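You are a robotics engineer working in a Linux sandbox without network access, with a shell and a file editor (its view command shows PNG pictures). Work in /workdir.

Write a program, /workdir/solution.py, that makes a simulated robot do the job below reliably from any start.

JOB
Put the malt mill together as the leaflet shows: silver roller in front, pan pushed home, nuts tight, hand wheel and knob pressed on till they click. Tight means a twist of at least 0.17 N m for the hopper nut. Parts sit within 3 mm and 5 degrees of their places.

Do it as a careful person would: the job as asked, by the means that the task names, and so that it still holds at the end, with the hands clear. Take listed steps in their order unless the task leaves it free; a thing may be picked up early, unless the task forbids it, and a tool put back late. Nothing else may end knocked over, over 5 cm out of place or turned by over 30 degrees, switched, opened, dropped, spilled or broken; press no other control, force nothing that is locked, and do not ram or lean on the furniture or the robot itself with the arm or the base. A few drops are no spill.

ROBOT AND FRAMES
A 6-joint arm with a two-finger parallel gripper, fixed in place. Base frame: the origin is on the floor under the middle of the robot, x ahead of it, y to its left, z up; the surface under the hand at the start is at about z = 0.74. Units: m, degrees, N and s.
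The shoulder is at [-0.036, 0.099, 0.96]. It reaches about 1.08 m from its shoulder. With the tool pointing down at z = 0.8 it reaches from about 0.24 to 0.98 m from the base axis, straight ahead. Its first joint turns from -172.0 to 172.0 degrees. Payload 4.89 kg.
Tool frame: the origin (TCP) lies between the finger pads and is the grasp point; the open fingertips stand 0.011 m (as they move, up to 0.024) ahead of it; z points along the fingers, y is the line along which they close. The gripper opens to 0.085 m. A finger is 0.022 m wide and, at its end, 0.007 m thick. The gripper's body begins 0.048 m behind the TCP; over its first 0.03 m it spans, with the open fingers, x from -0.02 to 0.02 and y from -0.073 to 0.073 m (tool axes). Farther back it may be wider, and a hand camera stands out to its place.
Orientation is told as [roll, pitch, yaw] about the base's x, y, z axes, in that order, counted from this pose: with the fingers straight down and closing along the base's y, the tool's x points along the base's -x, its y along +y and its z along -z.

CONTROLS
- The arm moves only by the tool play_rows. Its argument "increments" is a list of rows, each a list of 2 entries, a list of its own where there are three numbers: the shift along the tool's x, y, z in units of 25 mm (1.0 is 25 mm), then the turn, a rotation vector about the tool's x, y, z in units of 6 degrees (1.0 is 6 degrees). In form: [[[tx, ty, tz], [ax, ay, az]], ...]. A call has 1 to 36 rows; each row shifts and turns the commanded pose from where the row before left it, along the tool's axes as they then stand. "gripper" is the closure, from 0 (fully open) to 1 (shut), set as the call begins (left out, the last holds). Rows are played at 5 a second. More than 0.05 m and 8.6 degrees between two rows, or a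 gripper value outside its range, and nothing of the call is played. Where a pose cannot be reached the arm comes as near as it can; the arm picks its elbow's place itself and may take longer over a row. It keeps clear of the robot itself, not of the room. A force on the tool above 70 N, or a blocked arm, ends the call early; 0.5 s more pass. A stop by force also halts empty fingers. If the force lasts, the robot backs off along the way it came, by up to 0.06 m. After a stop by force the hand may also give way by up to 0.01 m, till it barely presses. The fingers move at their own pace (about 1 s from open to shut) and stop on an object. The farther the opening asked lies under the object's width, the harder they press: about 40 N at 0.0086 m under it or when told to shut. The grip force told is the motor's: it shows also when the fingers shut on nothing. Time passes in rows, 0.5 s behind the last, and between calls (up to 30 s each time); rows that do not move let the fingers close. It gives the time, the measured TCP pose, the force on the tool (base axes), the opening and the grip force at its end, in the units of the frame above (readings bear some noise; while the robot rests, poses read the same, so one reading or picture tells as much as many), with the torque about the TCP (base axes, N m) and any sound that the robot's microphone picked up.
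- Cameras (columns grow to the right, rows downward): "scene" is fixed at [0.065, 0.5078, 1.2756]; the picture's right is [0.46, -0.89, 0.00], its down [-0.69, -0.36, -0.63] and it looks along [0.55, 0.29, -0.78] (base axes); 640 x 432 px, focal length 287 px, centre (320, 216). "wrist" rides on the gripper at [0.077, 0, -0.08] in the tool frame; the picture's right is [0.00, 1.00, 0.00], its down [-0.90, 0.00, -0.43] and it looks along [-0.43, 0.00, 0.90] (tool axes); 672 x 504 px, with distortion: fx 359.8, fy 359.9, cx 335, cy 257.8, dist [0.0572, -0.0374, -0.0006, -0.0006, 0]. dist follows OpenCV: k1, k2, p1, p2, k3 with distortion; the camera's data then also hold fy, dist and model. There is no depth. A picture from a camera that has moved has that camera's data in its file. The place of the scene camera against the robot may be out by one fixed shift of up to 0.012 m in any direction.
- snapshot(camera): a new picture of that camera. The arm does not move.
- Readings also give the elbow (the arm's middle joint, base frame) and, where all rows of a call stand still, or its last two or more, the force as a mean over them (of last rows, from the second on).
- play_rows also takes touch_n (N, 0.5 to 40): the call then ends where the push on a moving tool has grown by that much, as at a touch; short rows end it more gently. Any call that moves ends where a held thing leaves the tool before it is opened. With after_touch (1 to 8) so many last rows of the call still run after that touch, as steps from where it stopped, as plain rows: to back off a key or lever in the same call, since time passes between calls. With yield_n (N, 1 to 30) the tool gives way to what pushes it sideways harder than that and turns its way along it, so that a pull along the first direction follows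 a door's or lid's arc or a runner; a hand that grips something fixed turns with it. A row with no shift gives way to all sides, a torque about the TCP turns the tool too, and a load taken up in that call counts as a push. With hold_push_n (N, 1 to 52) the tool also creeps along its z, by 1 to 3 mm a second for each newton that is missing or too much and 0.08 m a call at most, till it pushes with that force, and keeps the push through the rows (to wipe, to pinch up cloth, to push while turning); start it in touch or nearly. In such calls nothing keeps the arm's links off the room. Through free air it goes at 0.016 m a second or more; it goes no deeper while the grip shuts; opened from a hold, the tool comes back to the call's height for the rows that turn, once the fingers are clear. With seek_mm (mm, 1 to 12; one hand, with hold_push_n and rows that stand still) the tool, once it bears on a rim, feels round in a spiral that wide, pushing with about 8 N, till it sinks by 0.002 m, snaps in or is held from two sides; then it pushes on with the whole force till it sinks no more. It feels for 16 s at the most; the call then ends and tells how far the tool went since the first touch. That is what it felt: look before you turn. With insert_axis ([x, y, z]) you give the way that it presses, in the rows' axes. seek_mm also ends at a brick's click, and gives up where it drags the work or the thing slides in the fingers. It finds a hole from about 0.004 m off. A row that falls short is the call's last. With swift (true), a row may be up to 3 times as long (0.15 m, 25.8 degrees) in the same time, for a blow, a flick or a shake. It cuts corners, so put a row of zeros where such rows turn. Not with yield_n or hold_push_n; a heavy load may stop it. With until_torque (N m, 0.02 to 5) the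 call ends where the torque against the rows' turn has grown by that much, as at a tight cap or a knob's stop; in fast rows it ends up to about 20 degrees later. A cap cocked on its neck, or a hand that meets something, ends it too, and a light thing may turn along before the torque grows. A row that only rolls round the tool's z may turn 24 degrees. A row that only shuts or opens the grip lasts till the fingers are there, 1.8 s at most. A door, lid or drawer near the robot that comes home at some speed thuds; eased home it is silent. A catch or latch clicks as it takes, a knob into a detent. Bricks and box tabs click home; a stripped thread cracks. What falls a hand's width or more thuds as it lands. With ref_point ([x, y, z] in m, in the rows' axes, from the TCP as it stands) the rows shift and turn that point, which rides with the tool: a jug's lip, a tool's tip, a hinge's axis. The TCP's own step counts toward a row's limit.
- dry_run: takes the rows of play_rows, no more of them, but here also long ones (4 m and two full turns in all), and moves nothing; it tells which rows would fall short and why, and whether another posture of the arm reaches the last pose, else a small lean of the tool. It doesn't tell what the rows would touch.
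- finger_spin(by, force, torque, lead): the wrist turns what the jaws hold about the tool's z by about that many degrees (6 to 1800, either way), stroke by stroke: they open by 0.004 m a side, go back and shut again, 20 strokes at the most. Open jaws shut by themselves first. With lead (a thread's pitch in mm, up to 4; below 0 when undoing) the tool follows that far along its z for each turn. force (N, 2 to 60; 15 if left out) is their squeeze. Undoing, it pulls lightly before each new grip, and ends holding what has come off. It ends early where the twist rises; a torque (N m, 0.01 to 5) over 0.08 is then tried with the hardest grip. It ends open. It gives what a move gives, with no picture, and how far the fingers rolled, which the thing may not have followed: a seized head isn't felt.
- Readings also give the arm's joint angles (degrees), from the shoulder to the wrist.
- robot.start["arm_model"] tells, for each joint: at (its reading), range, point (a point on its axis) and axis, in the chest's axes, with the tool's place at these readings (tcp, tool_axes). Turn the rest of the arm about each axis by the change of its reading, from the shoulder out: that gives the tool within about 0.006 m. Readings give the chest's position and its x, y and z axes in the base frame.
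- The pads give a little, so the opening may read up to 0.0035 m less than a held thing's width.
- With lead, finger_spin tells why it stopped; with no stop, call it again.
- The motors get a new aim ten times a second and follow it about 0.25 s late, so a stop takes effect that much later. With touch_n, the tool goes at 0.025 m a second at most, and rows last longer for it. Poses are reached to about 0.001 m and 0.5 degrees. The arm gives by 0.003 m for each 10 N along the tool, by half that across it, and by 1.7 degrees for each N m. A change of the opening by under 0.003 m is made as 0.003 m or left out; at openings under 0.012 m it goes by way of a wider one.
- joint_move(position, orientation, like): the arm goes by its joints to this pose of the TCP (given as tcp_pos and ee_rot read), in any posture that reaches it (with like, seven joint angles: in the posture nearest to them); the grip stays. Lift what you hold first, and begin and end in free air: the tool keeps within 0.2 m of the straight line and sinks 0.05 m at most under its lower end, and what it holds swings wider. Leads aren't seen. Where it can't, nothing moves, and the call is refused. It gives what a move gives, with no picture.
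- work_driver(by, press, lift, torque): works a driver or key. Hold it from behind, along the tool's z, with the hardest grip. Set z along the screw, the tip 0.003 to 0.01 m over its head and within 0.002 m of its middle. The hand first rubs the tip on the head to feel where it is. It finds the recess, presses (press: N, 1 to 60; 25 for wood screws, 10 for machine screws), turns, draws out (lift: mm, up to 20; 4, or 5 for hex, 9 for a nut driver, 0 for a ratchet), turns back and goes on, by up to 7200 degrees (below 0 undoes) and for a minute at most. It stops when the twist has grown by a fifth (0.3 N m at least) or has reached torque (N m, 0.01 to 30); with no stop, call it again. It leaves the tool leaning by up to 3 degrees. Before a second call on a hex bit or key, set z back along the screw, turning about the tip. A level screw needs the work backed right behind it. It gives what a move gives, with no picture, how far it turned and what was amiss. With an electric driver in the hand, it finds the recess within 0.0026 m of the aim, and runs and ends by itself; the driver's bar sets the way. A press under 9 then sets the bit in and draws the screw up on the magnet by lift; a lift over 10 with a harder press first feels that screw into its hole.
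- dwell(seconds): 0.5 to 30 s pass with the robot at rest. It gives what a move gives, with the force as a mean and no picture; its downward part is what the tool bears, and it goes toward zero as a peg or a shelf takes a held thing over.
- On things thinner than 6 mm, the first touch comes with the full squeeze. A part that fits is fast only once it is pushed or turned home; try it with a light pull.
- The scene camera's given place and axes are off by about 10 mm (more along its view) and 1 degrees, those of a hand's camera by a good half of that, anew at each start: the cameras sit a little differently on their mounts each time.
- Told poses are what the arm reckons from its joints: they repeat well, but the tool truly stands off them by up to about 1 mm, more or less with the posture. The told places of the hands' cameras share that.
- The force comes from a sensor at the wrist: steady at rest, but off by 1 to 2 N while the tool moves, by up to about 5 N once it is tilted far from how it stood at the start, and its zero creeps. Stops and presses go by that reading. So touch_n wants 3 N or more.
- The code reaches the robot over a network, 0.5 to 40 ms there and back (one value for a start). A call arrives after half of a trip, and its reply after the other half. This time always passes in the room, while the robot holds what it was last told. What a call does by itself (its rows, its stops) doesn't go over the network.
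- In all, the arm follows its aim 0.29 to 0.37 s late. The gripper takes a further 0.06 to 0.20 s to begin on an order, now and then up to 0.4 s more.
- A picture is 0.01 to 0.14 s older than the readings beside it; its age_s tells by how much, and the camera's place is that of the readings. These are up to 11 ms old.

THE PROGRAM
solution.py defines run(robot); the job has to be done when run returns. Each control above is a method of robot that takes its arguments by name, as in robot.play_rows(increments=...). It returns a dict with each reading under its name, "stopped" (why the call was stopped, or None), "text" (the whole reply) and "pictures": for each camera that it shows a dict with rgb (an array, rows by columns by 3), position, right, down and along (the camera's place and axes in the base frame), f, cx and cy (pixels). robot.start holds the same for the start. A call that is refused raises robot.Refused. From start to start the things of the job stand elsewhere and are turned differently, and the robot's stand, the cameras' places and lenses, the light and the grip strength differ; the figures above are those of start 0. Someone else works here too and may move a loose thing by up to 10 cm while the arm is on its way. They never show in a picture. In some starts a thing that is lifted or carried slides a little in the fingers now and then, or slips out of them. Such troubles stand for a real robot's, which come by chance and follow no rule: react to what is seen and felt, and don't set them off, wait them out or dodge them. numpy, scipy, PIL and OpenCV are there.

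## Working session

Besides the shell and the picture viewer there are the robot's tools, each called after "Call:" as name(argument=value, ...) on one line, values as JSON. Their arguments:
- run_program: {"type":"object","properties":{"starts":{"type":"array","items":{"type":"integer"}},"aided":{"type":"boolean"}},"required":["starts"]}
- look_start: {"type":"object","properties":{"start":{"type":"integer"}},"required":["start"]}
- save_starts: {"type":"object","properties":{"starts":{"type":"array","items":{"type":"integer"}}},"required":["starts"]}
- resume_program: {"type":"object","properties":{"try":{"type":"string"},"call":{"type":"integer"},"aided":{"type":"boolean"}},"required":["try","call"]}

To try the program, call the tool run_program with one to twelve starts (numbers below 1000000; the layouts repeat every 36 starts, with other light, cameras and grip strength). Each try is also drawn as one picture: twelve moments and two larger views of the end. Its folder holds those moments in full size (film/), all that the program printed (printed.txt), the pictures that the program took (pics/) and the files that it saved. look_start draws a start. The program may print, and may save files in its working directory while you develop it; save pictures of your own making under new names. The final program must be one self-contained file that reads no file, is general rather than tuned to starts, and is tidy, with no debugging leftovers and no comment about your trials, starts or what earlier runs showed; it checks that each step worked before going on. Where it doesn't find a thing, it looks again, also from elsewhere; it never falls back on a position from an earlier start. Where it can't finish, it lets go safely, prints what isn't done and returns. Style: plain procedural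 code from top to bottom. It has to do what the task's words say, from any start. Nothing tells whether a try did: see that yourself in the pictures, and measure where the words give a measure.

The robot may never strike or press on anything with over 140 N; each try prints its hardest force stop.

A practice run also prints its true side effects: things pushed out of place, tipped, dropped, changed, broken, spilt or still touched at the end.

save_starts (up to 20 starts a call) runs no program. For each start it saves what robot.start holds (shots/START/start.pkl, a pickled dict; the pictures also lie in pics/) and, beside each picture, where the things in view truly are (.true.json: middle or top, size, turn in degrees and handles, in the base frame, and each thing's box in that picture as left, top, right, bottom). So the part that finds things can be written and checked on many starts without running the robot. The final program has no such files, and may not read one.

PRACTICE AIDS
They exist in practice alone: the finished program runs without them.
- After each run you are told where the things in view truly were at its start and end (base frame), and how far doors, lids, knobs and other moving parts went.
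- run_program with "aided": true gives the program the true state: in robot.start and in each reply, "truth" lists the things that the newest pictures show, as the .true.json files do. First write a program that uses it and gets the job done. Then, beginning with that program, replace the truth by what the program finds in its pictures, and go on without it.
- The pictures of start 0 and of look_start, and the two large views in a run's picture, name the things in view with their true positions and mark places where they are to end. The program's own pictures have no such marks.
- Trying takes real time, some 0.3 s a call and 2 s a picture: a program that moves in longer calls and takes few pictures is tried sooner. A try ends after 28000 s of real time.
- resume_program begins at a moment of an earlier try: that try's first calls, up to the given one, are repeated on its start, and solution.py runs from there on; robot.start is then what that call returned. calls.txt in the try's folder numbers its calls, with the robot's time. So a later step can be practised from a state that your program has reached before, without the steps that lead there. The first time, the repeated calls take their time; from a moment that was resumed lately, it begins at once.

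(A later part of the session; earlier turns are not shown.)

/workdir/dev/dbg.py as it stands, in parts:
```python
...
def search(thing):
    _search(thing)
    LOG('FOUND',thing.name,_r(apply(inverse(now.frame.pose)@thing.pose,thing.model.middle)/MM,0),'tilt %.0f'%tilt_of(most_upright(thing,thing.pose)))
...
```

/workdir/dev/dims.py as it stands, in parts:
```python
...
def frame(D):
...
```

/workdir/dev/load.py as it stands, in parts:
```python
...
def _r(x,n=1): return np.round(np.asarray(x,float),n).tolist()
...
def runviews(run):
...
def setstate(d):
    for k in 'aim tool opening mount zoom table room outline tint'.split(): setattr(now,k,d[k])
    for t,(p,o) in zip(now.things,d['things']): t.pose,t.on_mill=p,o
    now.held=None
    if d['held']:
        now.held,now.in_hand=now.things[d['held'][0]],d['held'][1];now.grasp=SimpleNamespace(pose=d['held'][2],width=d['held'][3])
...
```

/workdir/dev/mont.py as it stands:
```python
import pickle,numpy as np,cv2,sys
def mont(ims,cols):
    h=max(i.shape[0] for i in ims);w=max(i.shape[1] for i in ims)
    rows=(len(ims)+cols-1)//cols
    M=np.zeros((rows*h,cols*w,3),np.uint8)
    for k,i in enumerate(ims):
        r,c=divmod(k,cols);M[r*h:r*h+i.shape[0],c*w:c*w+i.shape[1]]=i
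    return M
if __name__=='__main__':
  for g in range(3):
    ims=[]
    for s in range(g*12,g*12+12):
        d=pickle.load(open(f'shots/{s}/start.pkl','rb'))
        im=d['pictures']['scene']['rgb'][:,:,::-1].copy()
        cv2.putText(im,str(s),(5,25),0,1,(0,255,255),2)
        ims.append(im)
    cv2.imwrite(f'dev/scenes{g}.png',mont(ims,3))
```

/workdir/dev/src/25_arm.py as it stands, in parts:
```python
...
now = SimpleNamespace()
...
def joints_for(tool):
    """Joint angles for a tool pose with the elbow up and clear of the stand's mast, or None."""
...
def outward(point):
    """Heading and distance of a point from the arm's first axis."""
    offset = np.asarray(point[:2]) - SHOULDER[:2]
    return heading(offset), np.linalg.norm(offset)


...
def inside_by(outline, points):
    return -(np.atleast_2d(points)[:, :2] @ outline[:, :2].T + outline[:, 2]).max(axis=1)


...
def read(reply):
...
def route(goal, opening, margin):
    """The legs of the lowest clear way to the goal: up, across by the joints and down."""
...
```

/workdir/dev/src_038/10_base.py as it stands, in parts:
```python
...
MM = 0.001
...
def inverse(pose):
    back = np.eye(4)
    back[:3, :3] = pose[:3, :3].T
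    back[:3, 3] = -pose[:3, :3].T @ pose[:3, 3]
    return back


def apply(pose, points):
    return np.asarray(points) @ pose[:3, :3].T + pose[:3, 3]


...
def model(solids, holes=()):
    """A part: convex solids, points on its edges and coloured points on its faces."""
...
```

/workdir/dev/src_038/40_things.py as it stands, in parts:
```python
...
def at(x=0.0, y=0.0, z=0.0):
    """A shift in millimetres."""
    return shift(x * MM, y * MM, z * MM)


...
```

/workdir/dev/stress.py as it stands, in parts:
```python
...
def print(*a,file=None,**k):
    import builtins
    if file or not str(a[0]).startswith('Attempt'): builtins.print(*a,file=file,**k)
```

Call:
run_program(starts=[78,83,84,85,86,87,88,89,90,92,93,94])

```text
start 78: the program ran to its end; ended at 1183 s after 561 calls; force stops 0; side effects: none; picture: runs/039_start78/film.png
truly, at the start (base frame, m): mill frame middle [0.376, 0.587, 0.808], turned 82.0 degrees; grist pan middle [0.155, 0.535, 0.761], turned -55.0 degrees; drive roller middle [0.556, 0.303, 0.762], turned -135.0 degrees; idle roller middle [0.597, 0.377, 0.762], turned -135.0 degrees; bearing keeper middle [0.489, 0.474, 0.755], turned -38.0 degrees; bearing keeper middle [0.371, 0.35, 0.755], turned -36.0 degrees; malt hopper middle [0.229, 0.765, 0.777], turned 175.0 degrees; finger guard middle [0.096, 0.63, 0.751], turned -33.0 degrees; hopper lid middle [-0.059, 0.781, 0.753], turned -156.0 degrees; hopper nut middle [0.212, 0.409, 0.752], turned 101.0 degrees; hopper nut middle [0.288, 0.472, 0.752], turned 159.0 degrees; hand wheel middle [0.49, 0.224, 0.76], turned 87.0 degrees; roller knob middle [0.109, 0.883, 0.753], turned 100.0 degrees
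truly, at the end (base frame, m): mill frame middle [0.378, 0.587, 0.808], turned -28.0 degrees; grist pan middle [0.372, 0.573, 0.773], turned -28.0 degrees; drive roller middle [0.38, 0.567, 0.825], turned 62.0 degrees; idle roller middle [0.377, 0.606, 0.825], turned -118.0 degrees; bearing keeper middle [0.435, 0.557, 0.846], turned -28.0 degrees; bearing keeper middle [0.323, 0.616, 0.846], turned -28.0 degrees; malt hopper middle [0.378, 0.587, 0.898], turned 152.0 degrees; hopper lid middle [0.379, 0.587, 0.942], turned 152.0 degrees; hopper nut middle [0.435, 0.557, 0.877], turned 168.0 degrees; hopper nut middle [0.322, 0.617, 0.877], turned 59.0 degrees; hand wheel middle [0.463, 0.524, 0.825], turned -119.0 degrees; roller knob middle [0.3, 0.647, 0.825], turned -118.0 degrees
Attempt 1 with the silver roller: the silver roller is not between the fingers.
Attempt 1 with the nut: the nut is not between the fingers.
The mill is assembled.

start 83: the program ran to its end; ended at 1076 s after 549 calls; force stops 0; side effects: none; picture: runs/039_start83/film.png
truly, at the start (base frame, m): mill frame middle [0.441, 0.595, 0.808], turned 45.0 degrees; grist pan middle [0.256, 0.495, 0.761], turned -45.0 degrees; drive roller middle [0.678, 0.273, 0.762], turned -118.0 degrees; idle roller middle [0.696, 0.356, 0.762], turned -118.0 degrees; bearing keeper middle [0.514, 0.391, 0.755], turned -144.0 degrees; bearing keeper middle [0.605, 0.508, 0.755], turned -116.0 degrees; malt hopper middle [0.347, 0.806, 0.777], turned 89.0 degrees; finger guard middle [0.249, 0.647, 0.751], turned 77.0 degrees; hopper lid middle [0.015, 0.776, 0.753], turned 87.0 degrees; hopper nut middle [0.324, 0.473, 0.752], turned 151.0 degrees; hopper nut middle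 [0.309, 0.419, 0.752], turned 105.0 degrees; hand wheel middle [0.535, 0.191, 0.76], turned 40.0 degrees; roller knob middle [0.236, 0.906, 0.753], turned 116.0 degrees
truly, at the end (base frame, m): mill frame middle [0.441, 0.595, 0.808], turned -32.0 degrees; grist pan middle [0.432, 0.583, 0.773], turned -33.0 degrees; drive roller middle [0.441, 0.576, 0.825], turned 58.0 degrees; idle roller middle [0.441, 0.615, 0.825], turned -122.0 degrees; bearing keeper middle [0.494, 0.562, 0.846], turned -33.0 degrees; bearing keeper middle [0.388, 0.63, 0.846], turned 148.0 degrees; malt hopper middle [0.441, 0.596, 0.898], turned 147.0 degrees; hopper lid middle [0.442, 0.594, 0.942], turned -33.0 degrees; hopper nut middle [0.495, 0.561, 0.877], turned -148.0 degrees; hopper nut middle [0.387, 0.63, 0.877], turned -10.0 degrees; hand wheel middle [0.52, 0.526, 0.825], turned 60.0 degrees; roller knob middle [0.368, 0.661, 0.825], turned -122.0 degrees
The mill is assembled.

start 84: the program ran to its end; ended at 1560 s after 712 calls; force stops 0; side effects: none; picture: runs/039_start84/film.png
truly, at the start (base frame, m): mill frame middle [0.487, 0.627, 0.808], turned 126.0 degrees; grist pan middle [0.229, 0.644, 0.761], turned 91.0 degrees; drive roller middle [0.611, 0.448, 0.762], turned -142.0 degrees; idle roller middle [0.661, 0.517, 0.762], turned -142.0 degrees; bearing keeper middle [0.442, 0.421, 0.755], turned -165.0 degrees; bearing keeper middle [0.536, 0.383, 0.755], turned 40.0 degrees; malt hopper middle [0.378, 0.854, 0.777], turned 134.0 degrees; finger guard middle [0.103, 0.689, 0.751], turned 117.0 degrees; hopper lid middle [0.082, 0.861, 0.753], turned 48.0 degrees; hopper nut middle [0.372, 0.567, 0.752], turned 177.0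 degrees; hopper nut middle [0.324, 0.491, 0.752], turned -122.0 degrees; hand wheel middle [0.601, 0.252, 0.76], turned -176.0 degrees; roller knob middle [0.217, 0.976, 0.753], turned 3.0 degrees
truly, at the end (base frame, m): mill frame middle [0.487, 0.628, 0.808], turned -33.0 degrees; grist pan middle [0.48, 0.615, 0.773], turned -33.0 degrees; drive roller middle [0.487, 0.608, 0.825], turned 56.0 degrees; idle roller middle [0.488, 0.648, 0.825], turned -124.0 degrees; bearing keeper middle [0.434, 0.664, 0.846], turned 147.0 degrees; bearing keeper middle [0.541, 0.593, 0.846], turned 147.0 degrees; malt hopper middle [0.487, 0.628, 0.898], turned 146.0 degrees; hopper lid middle [0.487, 0.627, 0.942], turned -34.0 degrees; hopper nut middle [0.541, 0.593, 0.877], turned -105.0 degrees; hopper nut middle [0.434, 0.663, 0.877], turned 122.0 degrees; hand wheel middle [0.565, 0.557, 0.825], turned 57.0 degrees; roller knob middle [0.416, 0.696, 0.825], turned 56.0 degrees
Attempt 1 with the black roller: the black roller is not where it was.
Attempt 2 with the black roller: the arm was stopped on its way: stopped in row 6: the held thing left the tool; the commanded pose is now the measured one.
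Attempt 1 with the silver roller: the silver roller is not between the fingers.
Attempt 1 with the guard: the arm was stopped on its way: stopped in row 24: the held thing left the tool; the commanded pose is now the measured one.
The mill is assembled.

start 85: the program ran to its end; ended at 1257 s after 602 calls; force stops 0; side effects: none; picture: runs/039_start85/film.png
truly, at the start (base frame, m): mill frame middle [0.467, 0.639, 0.808], turned -58.0 degrees; grist pan middle [0.29, 0.625, 0.761], turned -135.0 degrees; drive roller middle [0.726, 0.357, 0.762], turned -158.0 degrees; idle roller middle [0.793, 0.409, 0.762], turned -158.0 degrees; bearing keeper middle [0.691, 0.635, 0.755], turned 172.0 degrees; bearing keeper middle [0.637, 0.494, 0.755], turned 82.0 degrees; malt hopper middle [0.464, 0.906, 0.777], turned -51.0 degrees; finger guard middle [0.276, 0.803, 0.751], turned -48.0 degrees; hopper lid middle [0.082, 0.866, 0.753], turned 102.0 degrees; hopper nut middle [0.411, 0.501, 0.752], turned 150.0 degrees; hopper nut middle [0.529, 0.395, 0.752], turned -128.0 degrees; hand wheel middle [0.577, 0.304, 0.76], turned 31.0 degrees; roller knob middle [0.212, 0.836, 0.753], turned 136.0 degrees
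truly, at the end (base frame, m): mill frame middle [0.466, 0.639, 0.808], turned -47.0 degrees; grist pan middle [0.456, 0.628, 0.773], turned -47.0 degrees; drive roller middle [0.461, 0.62, 0.825], turned 43.0 degrees; idle roller middle [0.471, 0.658, 0.825], turned -137.0 degrees; bearing keeper middle [0.511, 0.592, 0.846], turned 133.0 degrees; bearing keeper middle [0.423, 0.686, 0.846], turned 133.0 degrees; malt hopper middle [0.467, 0.639, 0.898], turned -47.0 degrees; hopper lid middle [0.467, 0.64, 0.942], turned 133.0 degrees; hopper nut middle [0.51, 0.592, 0.877], turned -145.0 degrees; hopper nut middle [0.423, 0.686, 0.877], turned 131.0 degrees; hand wheel middle [0.525, 0.551, 0.825], turned -137.0 degrees; roller knob middle [0.412, 0.721, 0.825], turned -137.0 degrees
Attempt 1 with the keeper: the keeper is not between the fingers.
Attempt 1 with the keeper: the keeper slipped out of the fingers.
Attempt 1 with the hopper: the arm was stopped on its way: stopped in row 8: the held thing left the tool; the commanded pose is now the measured one.
The mill is assembled.

start 86: the program ran to its end; ended at 1679 s after 763 calls; force stops 0; side effects: none; picture: runs/039_start86/film.png
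truly, at the start (base frame, m): mill frame middle [0.528, 0.554, 0.808], turned -136.0 degrees; grist pan middle [0.244, 0.504, 0.761], turned -50.0 degrees; drive roller middle [0.668, 0.374, 0.762], turned -136.0 degrees; idle roller middle [0.711, 0.447, 0.762], turned -136.0 degrees; bearing keeper middle [0.4, 0.451, 0.755], turned 82.0 degrees; bearing keeper middle [0.37, 0.545, 0.755], turned -132.0 degrees; malt hopper middle [0.361, 0.757, 0.777], turned 0.0 degrees; finger guard middle [0.178, 0.774, 0.751], turned 114.0 degrees; hopper lid middle [0.006, 0.851, 0.753], turned -28.0 degrees; hopper nut middle [0.329, 0.615, 0.752], turned -127.0 degrees; hopper nut middle [0.346, 0.375, 0.752], turned 100.0 degrees; hand wheel middle [0.572, 0.22, 0.76], turned -58.0 degrees; roller knob middle [0.073, 0.722, 0.753], turned 82.0 degrees
truly, at the end (base frame, m): mill frame middle [0.527, 0.575, 0.808], turned -39.0 degrees; grist pan middle [0.517, 0.563, 0.773], turned -39.0 degrees; drive roller middle [0.525, 0.555, 0.825], turned 51.0 degrees; idle roller middle [0.529, 0.594, 0.825], turned -129.0 degrees; bearing keeper middle [0.575, 0.534, 0.846], turned 141.0 degrees; bearing keeper middle [0.477, 0.615, 0.846], turned -39.0 degrees; malt hopper middle [0.527, 0.575, 0.898], turned -39.0 degrees; hopper lid middle [0.527, 0.574, 0.942], turned -39.0 degrees; hopper nut middle [0.477, 0.615, 0.877], turned 87.0 degrees; hopper nut middle [0.576, 0.534, 0.877], turned 169.0 degrees; hand wheel middle [0.597, 0.496, 0.825], turned -130.0 degrees; roller knob middle [0.462, 0.648, 0.825], turned 51.0 degrees
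Attempt 1 with the pan: the arm was stopped on its way: stopped in row 18: the held thing left the tool; the commanded pose is now the measured one.
Attempt 1 with the nut: the arm was stopped on its way: stopped in row 17: the held thing left the tool; the commanded pose is now the measured one.
Attempt 2 with the nut: the arm was stopped on its way: stopped in row 15: the held thing left the tool; the commanded pose is now the measured one.
The mill is assembled.

start 87: the program ran to its end; ended at 952 s after 486 calls; force stops 0; side effects: none; picture: runs/039_start87/film.png
truly, at the start (base frame, m): mill frame middle [0.454, 0.622, 0.808], turned -40.0 degrees; grist pan middle [0.24, 0.627, 0.761], turned -54.0 degrees; drive roller middle [0.603, 0.403, 0.762], turned -118.0 degrees; idle roller middle [0.621, 0.486, 0.762], turned -118.0 degrees; bearing keeper middle [0.385, 0.316, 0.755], turned -117.0 degrees; bearing keeper middle [0.299, 0.518, 0.755], turned 61.0 degrees; malt hopper middle [0.326, 0.776, 0.777], turned 148.0 degrees; finger guard middle [0.168, 0.724, 0.751], turned -160.0 degrees; hopper lid middle [-0.051, 0.805, 0.753], turned -121.0 degrees; hopper nut middle [0.256, 0.443, 0.752], turned 155.0 degrees; hopper nut middle [0.314, 0.377, 0.752], turned 78.0 degrees; hand wheel middle [0.554, 0.283, 0.76], turned -42.0 degrees; roller knob middle [0.117, 0.805, 0.753], turned 165.0 degrees; roller rest middle [0.612, 0.444, 0.745], turned -28.0 degrees
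truly, at the end (base frame, m): mill frame middle [0.454, 0.623, 0.808], turned -39.0 degrees; grist pan middle [0.444, 0.611, 0.773], turned -39.0 degrees; drive roller middle [0.452, 0.603, 0.825], turned 51.0 degrees; idle roller middle [0.456, 0.642, 0.825], turned -130.0 degrees; bearing keeper middle [0.503, 0.582, 0.846], turned -39.0 degrees; bearing keeper middle [0.405, 0.663, 0.846], turned 141.0 degrees; malt hopper middle [0.453, 0.623, 0.898], turned 141.0 degrees; hopper lid middle [0.453, 0.623, 0.942], turned 141.0 degrees; hopper nut middle [0.503, 0.582, 0.877], turned -150.0 degrees; hopper nut middle [0.404, 0.663, 0.877], turned -32.0 degrees; hand wheel middle [0.524, 0.544, 0.825], turned 51.0 degrees; roller knob middle [0.389, 0.697, 0.825], turned 50.0 degrees
The mill is assembled.

start 88: the program ran to its end; ended at 1461 s after 499 calls; force stops 0; side effects: none; picture: runs/039_start88/film.png
truly, at the start (base frame, m): mill frame middle [0.537, 0.645, 0.808], turned -54.0 degrees; grist pan middle [0.25, 0.663, 0.761], turned 11.0 degrees; drive roller middle [0.665, 0.411, 0.762], turned -152.0 degrees; idle roller middle [0.726, 0.47, 0.762], turned -152.0 degrees; bearing keeper middle [0.674, 0.6, 0.755], turned 149.0 degrees; bearing keeper middle [0.51, 0.417, 0.755], turned -124.0 degrees; malt hopper middle [0.305, 0.938, 0.777], turned 83.0 degrees; finger guard middle [0.44, 0.547, 0.751], turned -136.0 degrees; hopper lid middle [0.414, 0.754, 0.753], turned 53.0 degrees; hopper nut middle [0.309, 0.563, 0.752], turned 119.0 degrees; hopper nut middle [0.348, 0.475, 0.752], turned 154.0 degrees; hand wheel middle [0.602, 0.3, 0.76], turned -19.0 degrees; roller knob middle [0.075, 0.815, 0.753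], turned -127.0 degrees
truly, at the end (base frame, m): mill frame middle [0.516, 0.625, 0.808], turned -36.0 degrees; grist pan middle [0.193, 0.101, 0.067], turned -131.0 degrees; drive roller middle [0.665, 0.411, 0.762], turned -152.0 degrees; idle roller middle [0.726, 0.47, 0.762], turned -152.0 degrees; bearing keeper middle [0.674, 0.6, 0.755], turned 149.0 degrees; bearing keeper middle [0.51, 0.417, 0.755], turned -124.0 degrees; malt hopper middle [0.305, 0.938, 0.777], turned 83.0 degrees; finger guard middle [0.44, 0.547, 0.751], turned -136.0 degrees; hopper lid middle [0.414, 0.754, 0.753], turned 53.0 degrees; hopper nut middle [0.312, 0.571, 0.752], turned 119.0 degrees; hopper nut middle [0.35, 0.474, 0.752], turned 157.0 degrees; hand wheel middle [0.602, 0.3, 0.76], turned -19.0 degrees; roller knob middle [0.075, 0.815, 0.753], turned -127.0 degrees
Attempt 1 with the pan: the arm was stopped on its way: stopped in row 20: the held thing left the tool; the commanded pose is now the measured one.
Attempt 2 with the pan: the pan was not found.
Attempt 3 with the pan: the pan was not found.
Attempt 4 with the pan: the pan was not found.
Attempt 5 with the pan: the pan was not found.
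Attempt 6 with the pan: the pan was not found.
Attempt 7 with the pan: the pan was not found.
Attempt 8 with the pan: the pan was not found.
Attempt 9 with the pan: the pan was not found.
Attempt 10 with the pan: the pan was not found.
Attempt 11 with the pan: the pan was not found.
Attempt 12 with the pan: the pan was not found.
Stopped: no attempt with the pan worked.
Not fitted: pan, black roller, silver roller, keeper, keeper, hopper, nut, nut, guard, lid, knob, hand wheel.

start 89: the program ran to its end; ended at 1180 s after 553 calls; force stops 0; side effects: mm keeper0 on the floor; picture: runs/039_start89/film.png
truly, at the start (base frame, m): mill frame middle [0.475, 0.533, 0.808], turned -117.0 degrees; grist pan middle [0.225, 0.551, 0.761], turned -50.0 degrees; drive roller middle [0.648, 0.308, 0.762], turned -113.0 degrees; idle roller middle [0.659, 0.392, 0.762], turned -113.0 degrees; bearing keeper middle [0.296, 0.409, 0.755], turned -140.0 degrees; bearing keeper middle [0.455, 0.341, 0.755], turned 168.0 degrees; malt hopper middle [0.307, 0.712, 0.777], turned -106.0 degrees; finger guard middle [0.069, 0.661, 0.751], turned 169.0 degrees; hopper lid middle [0.05, 0.803, 0.753], turned 101.0 degrees; hopper nut middle [0.364, 0.598, 0.752], turned 56.0 degrees; hopper nut middle [0.339, 0.475, 0.752], turned 28.0 degrees; hand wheel middle [0.533, 0.227, 0.76], turned -11.0 degrees; roller knob middle [0.185, 0.644, 0.753], turned 107.0 degrees
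truly, at the end (base frame, m): mill frame middle [0.476, 0.532, 0.808], turned -38.0 degrees; grist pan middle [0.466, 0.521, 0.773], turned -38.0 degrees; drive roller middle [0.475, 0.513, 0.825], turned 52.0 degrees; idle roller middle [0.477, 0.552, 0.825], turned -128.0 degrees; bearing keeper middle [0.178, 0.4, 0.011], turned -142.0 degrees; bearing keeper middle [0.455, 0.341, 0.755], turned 168.0 degrees; malt hopper middle [0.307, 0.712, 0.777], turned -106.0 degrees; finger guard middle [0.069, 0.661, 0.751], turned 169.0 degrees; hopper lid middle [0.05, 0.803, 0.753], turned 101.0 degrees; hopper nut middle [0.364, 0.598, 0.752], turned 56.0 degrees; hopper nut middle [0.339, 0.475, 0.752], turned 28.0 degrees; hand wheel middle [0.533, 0.227, 0.76], turned -11.0 degrees; roller knob middle [0.185, 0.644, 0.753], turned 107.0 degrees
Attempt 1 with the keeper: the arm was stopped on its way: stopped in row 8: the held thing left the tool; the commanded pose is now the measured one.
Attempt 2 with the keeper: the keeper was not found.
Attempt 3 with the keeper: the keeper was not found.
Attempt 4 with the keeper: the keeper was not found.
Attempt 5 with the keeper: the keeper was not found.
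Attempt 6 with the keeper: the keeper was not found.
Attempt 7 with the keeper: the keeper was not found.
Attempt 8 with the keeper: the keeper was not found.
Attempt 9 with the keeper: the keeper was not found.
Attempt 10 with the keeper: the keeper was not found.
Attempt 11 with the keeper: the keeper was not found.
Attempt 12 with the keeper: the keeper was not found.
Stopped: no attempt with the keeper worked.
Not fitted: keeper, keeper, hopper, nut, nut, guard, lid, knob, hand wheel.

start 90: the program ran to its end; ended at 1163 s after 564 calls; force stops 0; side effects: none; picture: runs/039_start90/film.png
truly, at the start (base frame, m): mill frame middle [0.543, 0.479, 0.808], turned 143.0 degrees; grist pan middle [0.393, 0.595, 0.761], turned -111.0 degrees; drive roller middle [0.727, 0.366, 0.762], turned -129.0 degrees; idle roller middle [0.761, 0.444, 0.762], turned -129.0 degrees; bearing keeper middle [0.635, 0.579, 0.755], turned 10.0 degrees; bearing keeper middle [0.665, 0.303, 0.755], turned 133.0 degrees; malt hopper middle [0.502, 0.775, 0.777], turned -12.0 degrees; finger guard middle [0.216, 0.662, 0.751], turned 114.0 degrees; hopper lid middle [0.287, 0.915, 0.753], turned -137.0 degrees; hopper nut middle [0.349, 0.52, 0.752], turned -143.0 degrees; hopper nut middle [0.369, 0.415, 0.752], turned 71.0 degrees; hand wheel middle [0.64, 0.172, 0.76], turned -55.0 degrees; roller knob middle [0.267, 0.783, 0.753], turned -169.0 degrees
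truly, at the end (base frame, m): mill frame middle [0.542, 0.479, 0.808], turned -46.0 degrees; grist pan middle [0.531, 0.468, 0.773], turned -46.0 degrees; drive roller middle [0.537, 0.46, 0.825], turned 44.0 degrees; idle roller middle [0.546, 0.498, 0.825], turned -136.0 degrees; bearing keeper middle [0.586, 0.433, 0.846], turned -46.0 degrees; bearing keeper middle [0.497, 0.525, 0.846], turned 134.0 degrees; malt hopper middle [0.542, 0.479, 0.898], turned -46.0 degrees; hopper lid middle [0.541, 0.479, 0.942], turned 134.0 degrees; hopper nut middle [0.587, 0.433, 0.877], turned -92.0 degrees; hopper nut middle [0.497, 0.525, 0.877], turned -38.0 degrees; hand wheel middle [0.602, 0.393, 0.825], turned 45.0 degrees; roller knob middle [0.486, 0.56, 0.825], turned -136.0 degrees
Attempt 1 with the nut: the nut is not between the fingers.
The mill is assembled.

start 92: the program ran to its end; ended at 1115 s after 545 calls; force stops 0; side effects: none; picture: runs/039_start92/film.png
truly, at the start (base frame, m): mill frame middle [0.488, 0.583, 0.808], turned 57.0 degrees; grist pan middle [0.313, 0.641, 0.761], turned 132.0 degrees; drive roller middle [0.643, 0.384, 0.762], turned -158.0 degrees; idle roller middle [0.71, 0.436, 0.762], turned -158.0 degrees; bearing keeper middle [0.302, 0.394, 0.755], turned -164.0 degrees; bearing keeper middle [0.469, 0.339, 0.755], turned -173.0 degrees; malt hopper middle [0.36, 0.857, 0.777], turned 94.0 degrees; finger guard middle [0.209, 0.725, 0.751], turned 39.0 degrees; hopper lid middle [0.037, 0.787, 0.753], turned 103.0 degrees; hopper nut middle [0.278, 0.539, 0.752], turned -156.0 degrees; hopper nut middle [0.393, 0.399, 0.752], turned 54.0 degrees; hand wheel middle [0.73, 0.234, 0.76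], turned -54.0 degrees; roller knob middle [0.124, 0.711, 0.753], turned 49.0 degrees
truly, at the end (base frame, m): mill frame middle [0.469, 0.563, 0.808], turned -36.0 degrees; grist pan middle [0.459, 0.55, 0.773], turned -36.0 degrees; drive roller middle [0.468, 0.543, 0.825], turned 54.0 degrees; idle roller middle [0.47, 0.582, 0.825], turned -126.0 degrees; bearing keeper middle [0.417, 0.6, 0.846], turned 144.0 degrees; bearing keeper middle [0.521, 0.525, 0.846], turned 144.0 degrees; malt hopper middle [0.47, 0.563, 0.898], turned 144.0 degrees; hopper lid middle [0.47, 0.562, 0.942], turned -35.0 degrees; hopper nut middle [0.417, 0.6, 0.877], turned 81.0 degrees; hopper nut middle [0.521, 0.525, 0.877], turned 123.0 degrees; hand wheel middle [0.543, 0.488, 0.825], turned 55.0 degrees; roller knob middle [0.4, 0.633, 0.825], turned 54.0 degrees
Attempt 1 with the keeper: the keeper is not between the fingers.
The mill is assembled.

start 93: the program ran to its end; ended at 1163 s after 570 calls; force stops 0; side effects: none; picture: runs/039_start93/film.png
truly, at the start (base frame, m): mill frame middle [0.522, 0.679, 0.808], turned -54.0 degrees; grist pan middle [0.327, 0.636, 0.761], turned -29.0 degrees; drive roller middle [0.713, 0.37, 0.762], turned -119.0 degrees; idle roller middle [0.733, 0.452, 0.762], turned -119.0 degrees; bearing keeper middle [0.218, 0.574, 0.755], turned -135.0 degrees; bearing keeper middle [0.419, 0.594, 0.755], turned -123.0 degrees; malt hopper middle [0.455, 0.918, 0.777], turned -66.0 degrees; finger guard middle [0.096, 0.929, 0.751], turned 22.0 degrees; hopper lid middle [0.209, 0.816, 0.753], turned -56.0 degrees; hopper nut middle [0.367, 0.523, 0.752], turned 120.0 degrees; hopper nut middle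 [0.396, 0.456, 0.752], turned 96.0 degrees; hand wheel middle [0.636, 0.286, 0.76], turned 57.0 degrees; roller knob middle [0.376, 0.83, 0.753], turned 0.0 degrees
truly, at the end (base frame, m): mill frame middle [0.542, 0.54, 0.808], turned -27.0 degrees; grist pan middle [0.535, 0.526, 0.773], turned -27.0 degrees; drive roller middle [0.544, 0.52, 0.825], turned 63.0 degrees; idle roller middle [0.54, 0.559, 0.825], turned -117.0 degrees; bearing keeper middle [0.486, 0.569, 0.846], turned 153.0 degrees; bearing keeper middle [0.599, 0.511, 0.846], turned -27.0 degrees; malt hopper middle [0.542, 0.54, 0.898], turned -27.0 degrees; hopper lid middle [0.542, 0.541, 0.942], turned -27.0 degrees; hopper nut middle [0.485, 0.569, 0.877], turned 14.0 degrees; hopper nut middle [0.599, 0.511, 0.877], turned 175.0 degrees; hand wheel middle [0.627, 0.477, 0.825], turned 63.0 degrees; roller knob middle [0.463, 0.598, 0.825], turned -117.0 degrees
The mill is assembled.

start 94: the program ran to its end; ended at 1308 s after 614 calls; force stops 0; side effects: none; picture: runs/039_start94/film.png
truly, at the start (base frame, m): mill frame middle [0.549, 0.566, 0.808], turned -36.0 degrees; grist pan middle [0.424, 0.656, 0.761], turned -32.0 degrees; drive roller middle [0.747, 0.436, 0.762], turned -130.0 degrees; idle roller middle [0.781, 0.514, 0.762], turned -130.0 degrees; bearing keeper middle [0.461, 0.379, 0.755], turned 158.0 degrees; bearing keeper middle [0.619, 0.196, 0.755], turned -169.0 degrees; malt hopper middle [0.571, 0.789, 0.777], turned -22.0 degrees; finger guard middle [0.413, 0.918, 0.751], turned 30.0 degrees; hopper lid middle [0.217, 0.801, 0.753], turned 156.0 degrees; hopper nut middle [0.385, 0.549, 0.752], turned 123.0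 degrees; hopper nut middle [0.356, 0.506, 0.752], turned 128.0 degrees; hand wheel middle [0.648, 0.295, 0.76], turned -54.0 degrees; roller knob middle [0.354, 0.755, 0.753], turned 124.0 degrees
truly, at the end (base frame, m): mill frame middle [0.549, 0.566, 0.808], turned -36.0 degrees; grist pan middle [0.54, 0.554, 0.773], turned -36.0 degrees; drive roller middle [0.548, 0.546, 0.825], turned 54.0 degrees; idle roller middle [0.55, 0.585, 0.825], turned -126.0 degrees; bearing keeper middle [0.497, 0.604, 0.846], turned 144.0 degrees; bearing keeper middle [0.601, 0.528, 0.846], turned -36.0 degrees; malt hopper middle [0.549, 0.567, 0.898], turned -35.0 degrees; hopper lid middle [0.549, 0.566, 0.942], turned 144.0 degrees; hopper nut middle [0.601, 0.528, 0.877], turned -171.0 degrees; hopper nut middle [0.497, 0.603, 0.877], turned 13.0 degrees; hand wheel middle [0.624, 0.491, 0.825], turned -126.0 degrees; roller knob middle [0.48, 0.636, 0.825], turned -126.0 degrees
Attempt 1 with the silver roller: the silver roller is turned another way.
The mill is assembled.
```

```bash
cd /workdir; grep -B16 -A3 -m1 TROUBLE runs/039_start88/log.txt | cut -c1-220; grep -B16 -A3 -m1 TROUBLE runs/039_start89/log.txt | cut -c1-220; ls runs/039_start88/film runs/039_start89/film; grep -h 'TROUBLE.*left the tool\|TROUBLE.*slipped' runs/0{29,30,35,38,39}_start*/log.txt | cut -c1-110
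```

```text
 107.9 plan pan 0.26
 107.9 > take #46 cpu 37
 111.2 #48 look
 111.2    fit pan [-0.0, 0.3, -0.2, -0.0, 0.0, 0.3] 0.78
 111.2    fit pan [-0.9, 1.6, -0.2, -0.0, 0.0, -1.8] 0.79
 111.2    fit pan [3.7, -0.4, -0.1, -0.0, 0.0, -4.8] 0.59
 111.2       odd pan [0.82, 0.09]
 118.2 #52 10 {'touch_n': 8.0} F [0.4, -1.0, 0.3] w 29.1  
 118.2 #53 look
 118.2    fit pan [0.1, 0.9, -0.0, -0.0, 0.0, -0.3] 0.84
 121.6 #55 6 {'touch_n': 14.0} F [-0.2, -0.4, -0.3] w 12.0  
 121.6 #56 look
 121.6    tight [0.2, 0.8, 0.2, 0.0, -0.0, -0.0] 0.81
 121.6    in hand [0.2, 0.8, 0.2, 0.0, -0.0, -0.0] 0.81
 121.6 > line_up #56 cpu 38
 126.4 #57 36 {} F [0.8, 0.0, 0.0] w 0.0 stopped in row 20: the held thing left the tool; the commanded pose is now the measured one {'heard': 'thud'}
 126.4 TROUBLE pan [-74.0, -223.0, 170.0]  in row 20: the held thing left the tool; the commanded pose is now the measured one
 126.4 > clear_hand #57 cpu 38
 129.9 #58 7 {'touch_n': 12.0} F [1.0, -0.6, -0.2] w 0.0  
 129.9 > find_mill #58 cpu 38
 248.9 seated silver roller [-0.2, 0.1, 0.2, -0.0, 0.0, 0.0] 1.00
 248.9 > mount_part keeper #113 cpu 40
 248.9 plan keeper 0.88
 248.9 > take #113 cpu 40
 258.2 #116 look
 258.2    fit keeper [0.1, 0.0, 0.1, -0.0, 0.0, -0.1] 0.96
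 258.2       odd keeper [0.4]
 264.7 #120 11 {'touch_n': 8.0} F [0.0, -0.1, 0.8] w 40.8  
 264.7 #121 look
 264.7    fit keeper [-0.0, 0.1, 0.4, -0.0, -0.0, 0.1] 0.99
 268.1 #123 6 {'touch_n': 14.0} F [-0.1, -0.2, -1.4] w 21.9  
 268.1 #124 look
 268.1    tight [-0.0, 0.3, 0.5, -0.0, 0.0, -0.0] 1.00
 268.1    in hand [-0.0, 0.3, 0.5, -0.0, 0.0, -0.0] 1.00
 268.1 > line_up #124 cpu 41
 270.3 #125 28 {} F [0.1, -0.2, 0.5] w 12.1 stopped in row 8: the held thing left the tool; the commanded pose is now the measured one {'heard': 'thud, thud'}
 270.3 TROUBLE keeper [-64.0, -208.0, 211.0]  in row 8: the held thing left the tool; the commanded pose is now the measured one
 270.3 > clear_hand #125 cpu 41
 273.8 #126 8 {'touch_n': 12.0} F [-0.1, -0.2, 0.1] w 12.1  
 273.8 > find_mill #126 cpu 41
runs/039_start88/film:
00_0s.png
01_25s.png
02_88s.png
03_114s.png
04_143s.png
05_219s.png
06_347s.png
07_464s.png
08_639s.png
09_875s.png
10_1238s.png
11_1461s.png

runs/039_start89/film:
00_0s.png
01_42s.png
02_84s.png
03_129s.png
04_185s.png
05_257s.png
06_337s.png
07_467s.png
08_698s.png
09_914s.png
10_1019s.png
11_1180s.png
 944.1 TROUBLE the arm was stopped on its way: stopped in row 18: the held thing left the tool; the commanded 
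1073.5 TROUBLE the arm was stopped on its way: stopped in row 14: the held thing left the tool; the commanded 
 820.6 TROUBLE the arm was stopped on its way: stopped in row 11: the held thing left the tool; the commanded 
 848.2 TROUBLE the arm was stopped on its way: stopped in row 3: the held thing left the tool; the commanded p
 234.4 TROUBLE the arm was stopped on its way: stopped in row 11: the held thing left the tool; the commanded 
 988.4 TROUBLE the lid slipped out of the fingers
 198.0 TROUBLE the arm was stopped on its way: stopped in row 4: the held thing left the tool; the commanded p
 225.4 TROUBLE the keeper slipped out of the fingers
 267.6 TROUBLE the arm was stopped on its way: stopped in row 10: the held thing left the tool; the commanded 
 910.6 TROUBLE knob [-408.0, 46.0, 129.0]  in row 4: the held thing left the tool; the commanded pose is now t
 991.2 TROUBLE knob [-305.0, 103.0, 115.0]  in row 6: the held thing left the tool; the commanded pose is now 
1227.8 TROUBLE knob [-343.0, 153.0, 122.0]  in row 14: the held thing left the tool; the commanded pose is now
 207.7 TROUBLE keeper [-51.0, -181.0, 198.0]  in row 4: the held thing left the tool; the commanded pose is no
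 240.4 TROUBLE keeper [-38.0, -231.0, 48.0] the keeper slipped out of the fingers
 338.7 TROUBLE keeper [141.0, -281.0, 76.0]  in row 1: the held thing left the tool; the commanded pose is now
 398.4 TROUBLE hopper [-196.0, 37.0, 230.0]  in row 5: the held thing left the tool; the commanded pose is now
 562.7 TROUBLE nut [7.0, -148.0, 57.0] the nut slipped out of the fingers
 590.8 TROUBLE nut [7.0, -150.0, 191.0]  in row 5: the held thing left the tool; the commanded pose is now the
 983.4 TROUBLE knob [-166.0, 3.0, 109.0]  in row 21: the held thing left the tool; the commanded pose is now t
 109.6 TROUBLE pan [-229.0, -146.0, 93.0]  in row 2: the held thing left the tool; the commanded pose is now t
 356.9 TROUBLE keeper [146.0, -190.0, 154.0]  in row 5: the held thing left the tool; the commanded pose is no
1282.2 TROUBLE hand wheel [320.0, -155.0, 130.0]  in row 20: the held thing left the tool; the commanded pose 
1351.3 TROUBLE hand wheel [196.0, -82.0, 141.0]  in row 19: the held thing left the tool; the commanded pose i
 344.9 TROUBLE keeper [152.0, -35.0, 193.0]  in row 7: the held thing left the tool; the commanded pose is now
 278.5 TROUBLE keeper [139.0, -41.0, 149.0]  in row 4: the held thing left the tool; the commanded pose is now
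 604.4 TROUBLE nut [46.0, -168.0, 210.0]  in row 29: the held thing left the tool; the commanded pose is now t
 282.3 TROUBLE keeper [151.0, -114.0, 214.0]  in row 12: the held thing left the tool; the commanded pose is n
 321.4 TROUBLE black roller [216.0, -0.0, 178.0]  in row 6: the held thing left the tool; the commanded pose i
1358.6 TROUBLE guard [-185.0, -52.0, 253.0]  in row 24: the held thing left the tool; the commanded pose is no
 363.5 TROUBLE keeper [64.0, -0.0, 146.0] the keeper slipped out of the fingers
 534.3 TROUBLE hopper [197.0, 18.0, 231.0]  in row 8: the held thing left the tool; the commanded pose is now 
 127.3 TROUBLE pan [-21.0, -224.0, 171.0]  in row 18: the held thing left the tool; the commanded pose is now 
 688.7 TROUBLE nut [-124.0, -45.0, 191.0]  in row 17: the held thing left the tool; the commanded pose is now 
 833.0 TROUBLE nut [-118.0, -45.0, 192.0]  in row 15: the held thing left the tool; the commanded pose is now 
 126.4 TROUBLE pan [-74.0, -223.0, 170.0]  in row 20: the held thing left the tool; the commanded pose is now 
 270.3 TROUBLE keeper [-64.0, -208.0, 211.0]  in row 8: the held thing left the tool; the commanded pose is no
```

```bash
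cd /workdir; cat dev/top.py | head -30; cat > dev/t18.py <<'E'
exec(open('/workdir/dev/load.py').read())
V=runviews('039_start88/'); setstate(V[56]); pan=now.held
seat=pan.seats[0]; goal=now.frame.pose@at(0,-12,112)@seat@inverse(now.in_hand)
legs=route(goal,now.opening,0.016)
print(outward(now.frame.pose[:3,3]),inside_by(now.outline,now.frame.pose[:3,3]))
for leg in legs:
    print('leg',len(leg))
    for p in leg[::max(1,len(leg)//8)]:
        m=apply(p@now.in_hand,pan.model.middle)
        print('  ',_r(apply(inverse(now.frame.pose),m)/MM,0),'in %.0f'%(inside_by(now.outline,m)[0]/MM),'tool',_r(apply(inverse(now.frame.pose),p[:3,3])/MM,0),joints_for(p).round(0))
E
python3 dev/t18.py; python3 - <<'E'
from PIL import Image
a=[Image.open('/workdir/runs/039_start88/film/%s.png'%n) for n in ('03_114s','04_143s')]+[Image.open('/workdir/runs/039_start89/film/%s.png'%n) for n in ('05_257s','06_337s')]
w,h=a[0].size
im=Image.new('RGB',(2*w,2*h))
for i,x in enumerate(a): im.paste(x,(i%2*w,i//2*h))
im.save('/workdir/dev/v2.png')
E
```

```text
def top(path='/workdir/dev/v.png',s=900,extra=()):
    pts=np.array([t.pose[:3,3] for t in now.things if t.pose is not None]);c=pts.mean(0)*0.8
    im=np.full((800,800,3),255,np.uint8);P=lambda p:(np.c_[400-(p[:,1]-c[1])*s*.75,400-(p[:,0]-c[0])*s*.75]).astype(np.int32)
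    g=np.mgrid[:800,:800].reshape(2,-1).T;w=np.c_[c[0]+(400-g[:,0])/s/.75,c[1]+(400-g[:,1])/s/.75]
    im.reshape(-1,3)[inside_by(now.outline,w)>0]=(200,225,240)
    C=dict(green=(60,160,60),yellow=(0,200,230),red=(40,40,220),pale=(170,170,170),black=(30,30,30),mixed=(220,150,150))
    for m,p in [(t.model,t.pose) for t in now.things if t.pose is not None]+list(extra):
        for b in m.solids: cv2.polylines(im,[cv2.convexHull(P(apply(p,b.corners)))],True,C[b.colour],1,cv2.LINE_AA)
    for r in(.05,.6,.8,.92): cv2.circle(im,tuple(map(int,P(SHOULDER[None])[0])),int(r*s*.75),(255,180,180))
    cv2.imwrite(path,im)
(np.float64(53.8475994098537), np.float64(0.7737304709661519)) [0.271]
leg 27
   [-238.0, -126.0, 49.0] in 109 tool [-198.0, -164.0, 69.0] [ 56.  31. 109. 151.  79. -44.]
   [-238.0, -126.0, 61.0] in 109 tool [-198.0, -164.0, 81.0] [ 56.  30. 108. 149.  79. -44.]
   [-238.0, -126.0, 73.0] in 109 tool [-198.0, -164.0, 93.0] [ 56.  29. 108. 147.  79. -44.]
   [-238.0, -126.0, 84.0] in 109 tool [-198.0, -164.0, 104.0] [ 56.  28. 107. 146.  79. -44.]
   [-238.0, -126.0, 96.0] in 109 tool [-198.0, -164.0, 116.0] [ 56.  26. 107. 144.  79. -44.]
   [-238.0, -126.0, 108.0] in 109 tool [-198.0, -164.0, 128.0] [ 56.  25. 107. 143.  79. -44.]
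   [-238.0, -126.0, 119.0] in 109 tool [-198.0, -164.0, 139.0] [ 56.  24. 106. 141.  79. -44.]
   [-238.0, -126.0, 131.0] in 109 tool [-198.0, -164.0, 151.0] [ 56.  23. 105. 139.  79. -44.]
   [-238.0, -126.0, 143.0] in 109 tool [-198.0, -164.0, 163.0] [ 56.  22. 105. 138.  79. -44.]
leg 18
   [-236.0, -133.0, 151.0] in 103 tool [-196.0, -170.0, 170.0] [ 56.  21. 106. 137.  79. -44.]
   [-232.0, -146.0, 151.0] in 91 tool [-191.0, -183.0, 170.0] [ 55.  19. 108. 138.  79. -45.]
   [-231.0, -148.0, 151.0] in 89 tool [-191.0, -186.0, 170.0] [ 55.  19. 108. 138.  79. -45.]
   [-231.0, -150.0, 151.0] in 88 tool [-190.0, -187.0, 170.0] [ 55.  19. 109. 138.  79. -45.]
   [-230.0, -151.0, 151.0] in 86 tool [-190.0, -189.0, 170.0] [ 55.  19. 109. 138.  79. -45.]
   [-230.0, -152.0, 151.0] in 85 tool [-189.0, -190.0, 170.0] [ 55.  18. 109. 138.  79. -45.]
   [-229.0, -154.0, 151.0] in 84 tool [-189.0, -191.0, 170.0] [ 55.  18. 109. 138.  79. -45.]
   [-229.0, -155.0, 151.0] in 82 tool [-188.0, -193.0, 170.0] [ 55.  18. 109. 138.  79. -45.]
   [-228.0, -157.0, 151.0] in 81 tool [-188.0, -194.0, 170.0] [ 55.  18. 110. 138.  79. -45.]
leg 37
   [-221.0, -158.0, 150.0] in 81 tool [-182.0, -196.0, 170.0] [ 54.  17. 110. 138.  79. -44.]
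   [-195.0, -159.0, 150.0] in 83 tool [-159.0, -201.0, 170.0] [ 52.  16. 112. 140.  80. -41.]
   [-169.0, -162.0, 150.0] in 85 tool [-137.0, -206.0, 170.0] [ 50.  15. 114. 141.  81. -38.]
   [-144.0, -164.0, 150.0] in 87 tool [-116.0, -211.0, 170.0] [ 48.  14. 116. 141.  82. -35.]
   [-119.0, -167.0, 149.0] in 88 tool [-95.0, -216.0, 170.0] [ 46.  13. 118. 142.  82. -32.]
   [-94.0, -170.0, 149.0] in 88 tool [-75.0, -221.0, 170.0] [ 45.  12. 119. 143.  83. -29.]
   [-70.0, -173.0, 150.0] in 89 tool [-56.0, -226.0, 170.0] [ 43.  11. 120. 144.  84. -26.]
   [-46.0, -176.0, 150.0] in 89 tool [-37.0, -230.0, 170.0] [ 41.  10. 121. 145.  84. -22.]
   [-23.0, -179.0, 150.0] in 90 tool [-18.0, -234.0, 170.0] [ 39.   9. 122. 146.  85. -19.]
   [0.0, -183.0, 151.0] in 90 tool [0.0, -238.0, 170.0] [ 37.   9. 123. 147.  86. -16.]
leg 25
   [0.0, -183.0, 151.0] in 90 tool [0.0, -238.0, 170.0] [ 37.   9. 123. 147.  86. -16.]
   [0.0, -171.0, 151.0] in 102 tool [0.0, -226.0, 170.0] [ 38.  10. 121. 146.  86. -15.]
   [0.0, -150.0, 151.0] in 122 tool [0.0, -206.0, 170.0] [ 38.  13. 118. 146.  86. -15.]
   [0.0, -130.0, 151.0] in 142 tool [0.0, -185.0, 170.0] [ 39.  15. 115. 145.  86. -14.]
   [0.0, -109.0, 151.0] in 163 tool [0.0, -164.0, 170.0] [ 40.  18. 112. 144.  86. -14.]
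   [0.0, -89.0, 151.0] in 183 tool [0.0, -144.0, 170.0] [ 40.  20. 108. 143.  87. -13.]
   [0.0, -68.0, 151.0] in 203 tool [0.0, -123.0, 170.0] [ 41.  22. 105. 142.  87. -13.]
   [0.0, -47.0, 151.0] in 224 tool [0.0, -103.0, 170.0] [ 41.  25. 101. 140.  87. -12.]
   [0.0, -27.0, 151.0] in 244 tool [0.0, -82.0, 170.0] [ 42.  27.  97. 139.  87. -12.]
leg 2
   [0.0, -27.0, 148.0] in 244 tool [0.0, -82.0, 167.0] [ 42.  27.  97. 140.  87. -12.]
   [0.0, -27.0, 145.0] in 244 tool [0.0, -82.0, 164.0] [ 42.  28.  98. 140.  87. -12.]
```

View /workdir/dev/v2.png

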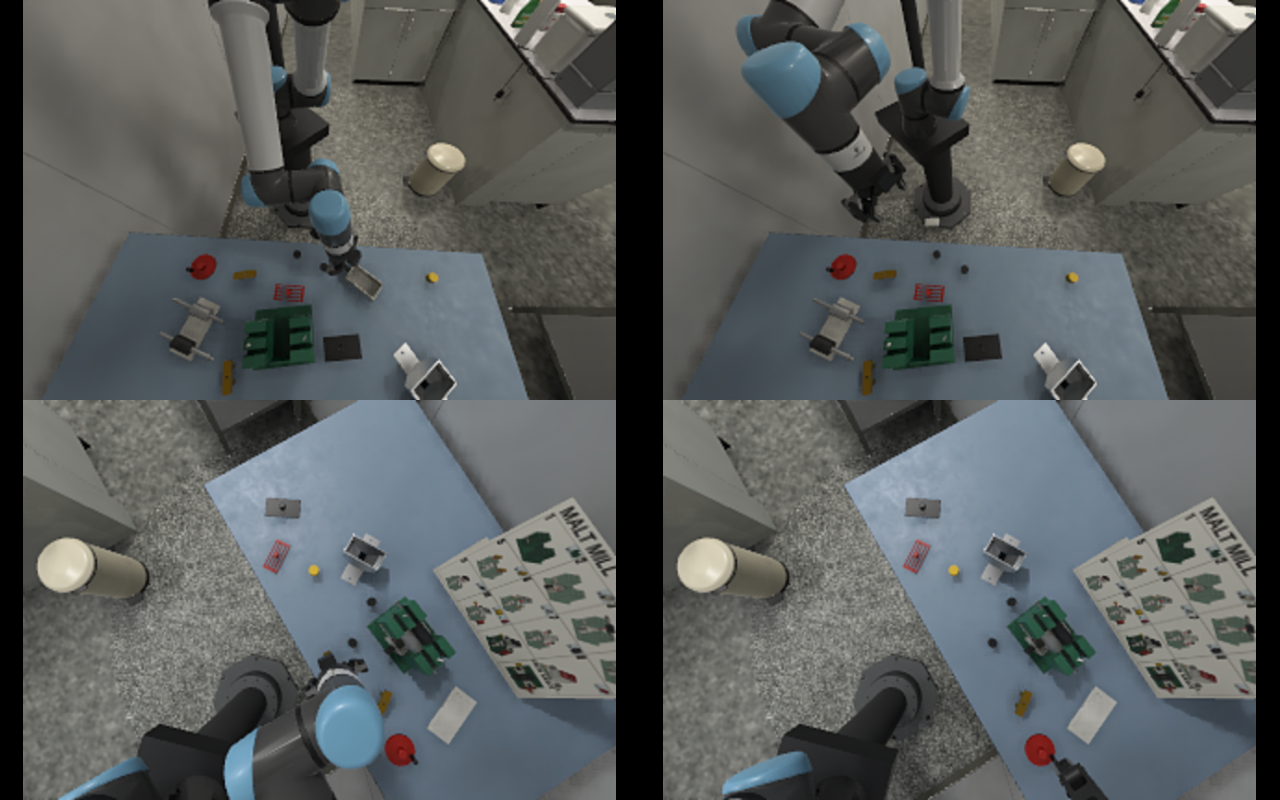

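```bash
cd /workdir; cat > dev/t19.py <<'E'
import glob,re,numpy as np
rows=[]
for f in sorted(glob.glob('/workdir/runs/03[1-9]_start*/log.txt')):
    L=open(f).read().split('\n')
    for i,l in enumerate(L):
        m=re.search(r'TROUBLE (.*?) (\[.*?\]) (.*)',l)
        if m and ('left the tool' in l or 'slipped' in l):
            p=np.array(eval(m[2]));q=None
            for k in L[i+1:]:
                n=re.search(r'FOUND (.*?) (\[.*?\]) tilt (\d+)',k)
                if n: q=np.array(eval(n[2]));break
                if 'TROUBLE' in k and 'not found' in k: break
            rows.append((p[2],f.split('/')[-2],m[1],p,q,n[3] if q is not None else ''))
for z,r,n,p,q,t in sorted(rows,key=lambda r:r[0]):
    print('%4d'%z,r,n.ljust(13),p[:2],'LOST' if q is None else '%4d  z %d tilt %s'%(np.linalg.norm((q-p)[:2]),q[2],t))
E
python3 dev/t19.py; cat dev/stress.py
```

```text
  73 037_start114 keeper        [152. -48.]   17  z 15 tilt 0
  93 035_start61 pan           [-229. -146.]   56  z 21 tilt 0
 109 035_start53 knob          [-166.    3.]  107  z 13 tilt 90
 129 031_start17 knob          [-281.   95.]  117  z 14 tilt 0
 130 035_start61 hand wheel    [ 320. -155.]   14  z 21 tilt 0
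 141 035_start61 hand wheel    [196. -82.]   96  z 20 tilt 0
 146 039_start85 keeper        [64. -0.]    0  z 106 tilt 1
 149 035_start67 keeper        [139. -41.]    2  z 16 tilt 0
 154 035_start61 keeper        [ 146. -190.]   50  z 11 tilt 90
 170 031_start26 pan           [   0. -179.]   54  z 26 tilt 8
 170 039_start88 pan           [ -74. -223.] LOST
 171 039_start86 pan           [ -21. -224.]   89  z 35 tilt 147
 178 039_start84 black roller  [216.  -0.]   12  z 22 tilt 0
 188 037_start114 keeper        [179.  -3.]    1  z 15 tilt 0
 191 031_start16 nut           [  53. -127.]  166  z 13 tilt 89
 191 039_start86 nut           [-124.  -45.]   62  z 12 tilt 88
 192 039_start86 nut           [-118.  -45.]   63  z 12 tilt 87
 193 035_start64 keeper        [152. -35.]   32  z 14 tilt 180
 199 031_start17 keeper        [ -63. -186.]   47  z 12 tilt 90
 210 035_start69 nut           [  46. -168.]    8  z 12 tilt 0
 211 039_start89 keeper        [ -64. -208.] LOST
 214 038_start77 keeper        [ 151. -114.]   57  z 12 tilt 89
 216 032_start106 hopper        [-193.   81.]   51  z 40 tilt 57
 231 039_start85 hopper        [197.  18.]    1  z 37 tilt 0
 253 039_start84 guard         [-185.  -52.]   35  z 12 tilt 0

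# dev only: lets parts fall on purpose to exercise the recovery
_travel=travel; _dropped=[]; _rng=None
def travel(goal, opening=None):
    global _rng
    if _rng is None: _rng=np.random.default_rng(int(abs(now.robot.start['tcp_pos'][0])*1e4)+SEED)
    h=now.held
    if h is not None and h is not now.frame and not any(h is d for d in _dropped):
        _dropped.append(h)
        legs=route(goal,now.opening,0.016) or route(goal,now.opening,0.006)
        if legs and _rng.random()<RATE:
            poses=[now.aim]
            for leg in legs:
                if len(leg) > 1 or not np.allclose(poses[-1], leg[0], atol=1e-5): poses += thinned(poses[-1], leg) + [leg[-1]] * 2
            cut=int(_rng.integers(2,max(3,min(len(poses)-3,34))))
            if play(poses[1:cut]):
                play(poses[cut:cut+4],gripper=closure(now.grasp.width+10))
                set_fingers(max(now.grasp.width-10,0))
            LOG('DROP',h.name,cut,len(poses))
            raise Failed('dropped')
    return _travel(goal,opening)
SEED,RATE=2,0.5
def print(*a,file=None,**k):
    import builtins
    if file or not str(a[0]).startswith('Attempt'): builtins.print(*a,file=file,**k)
```

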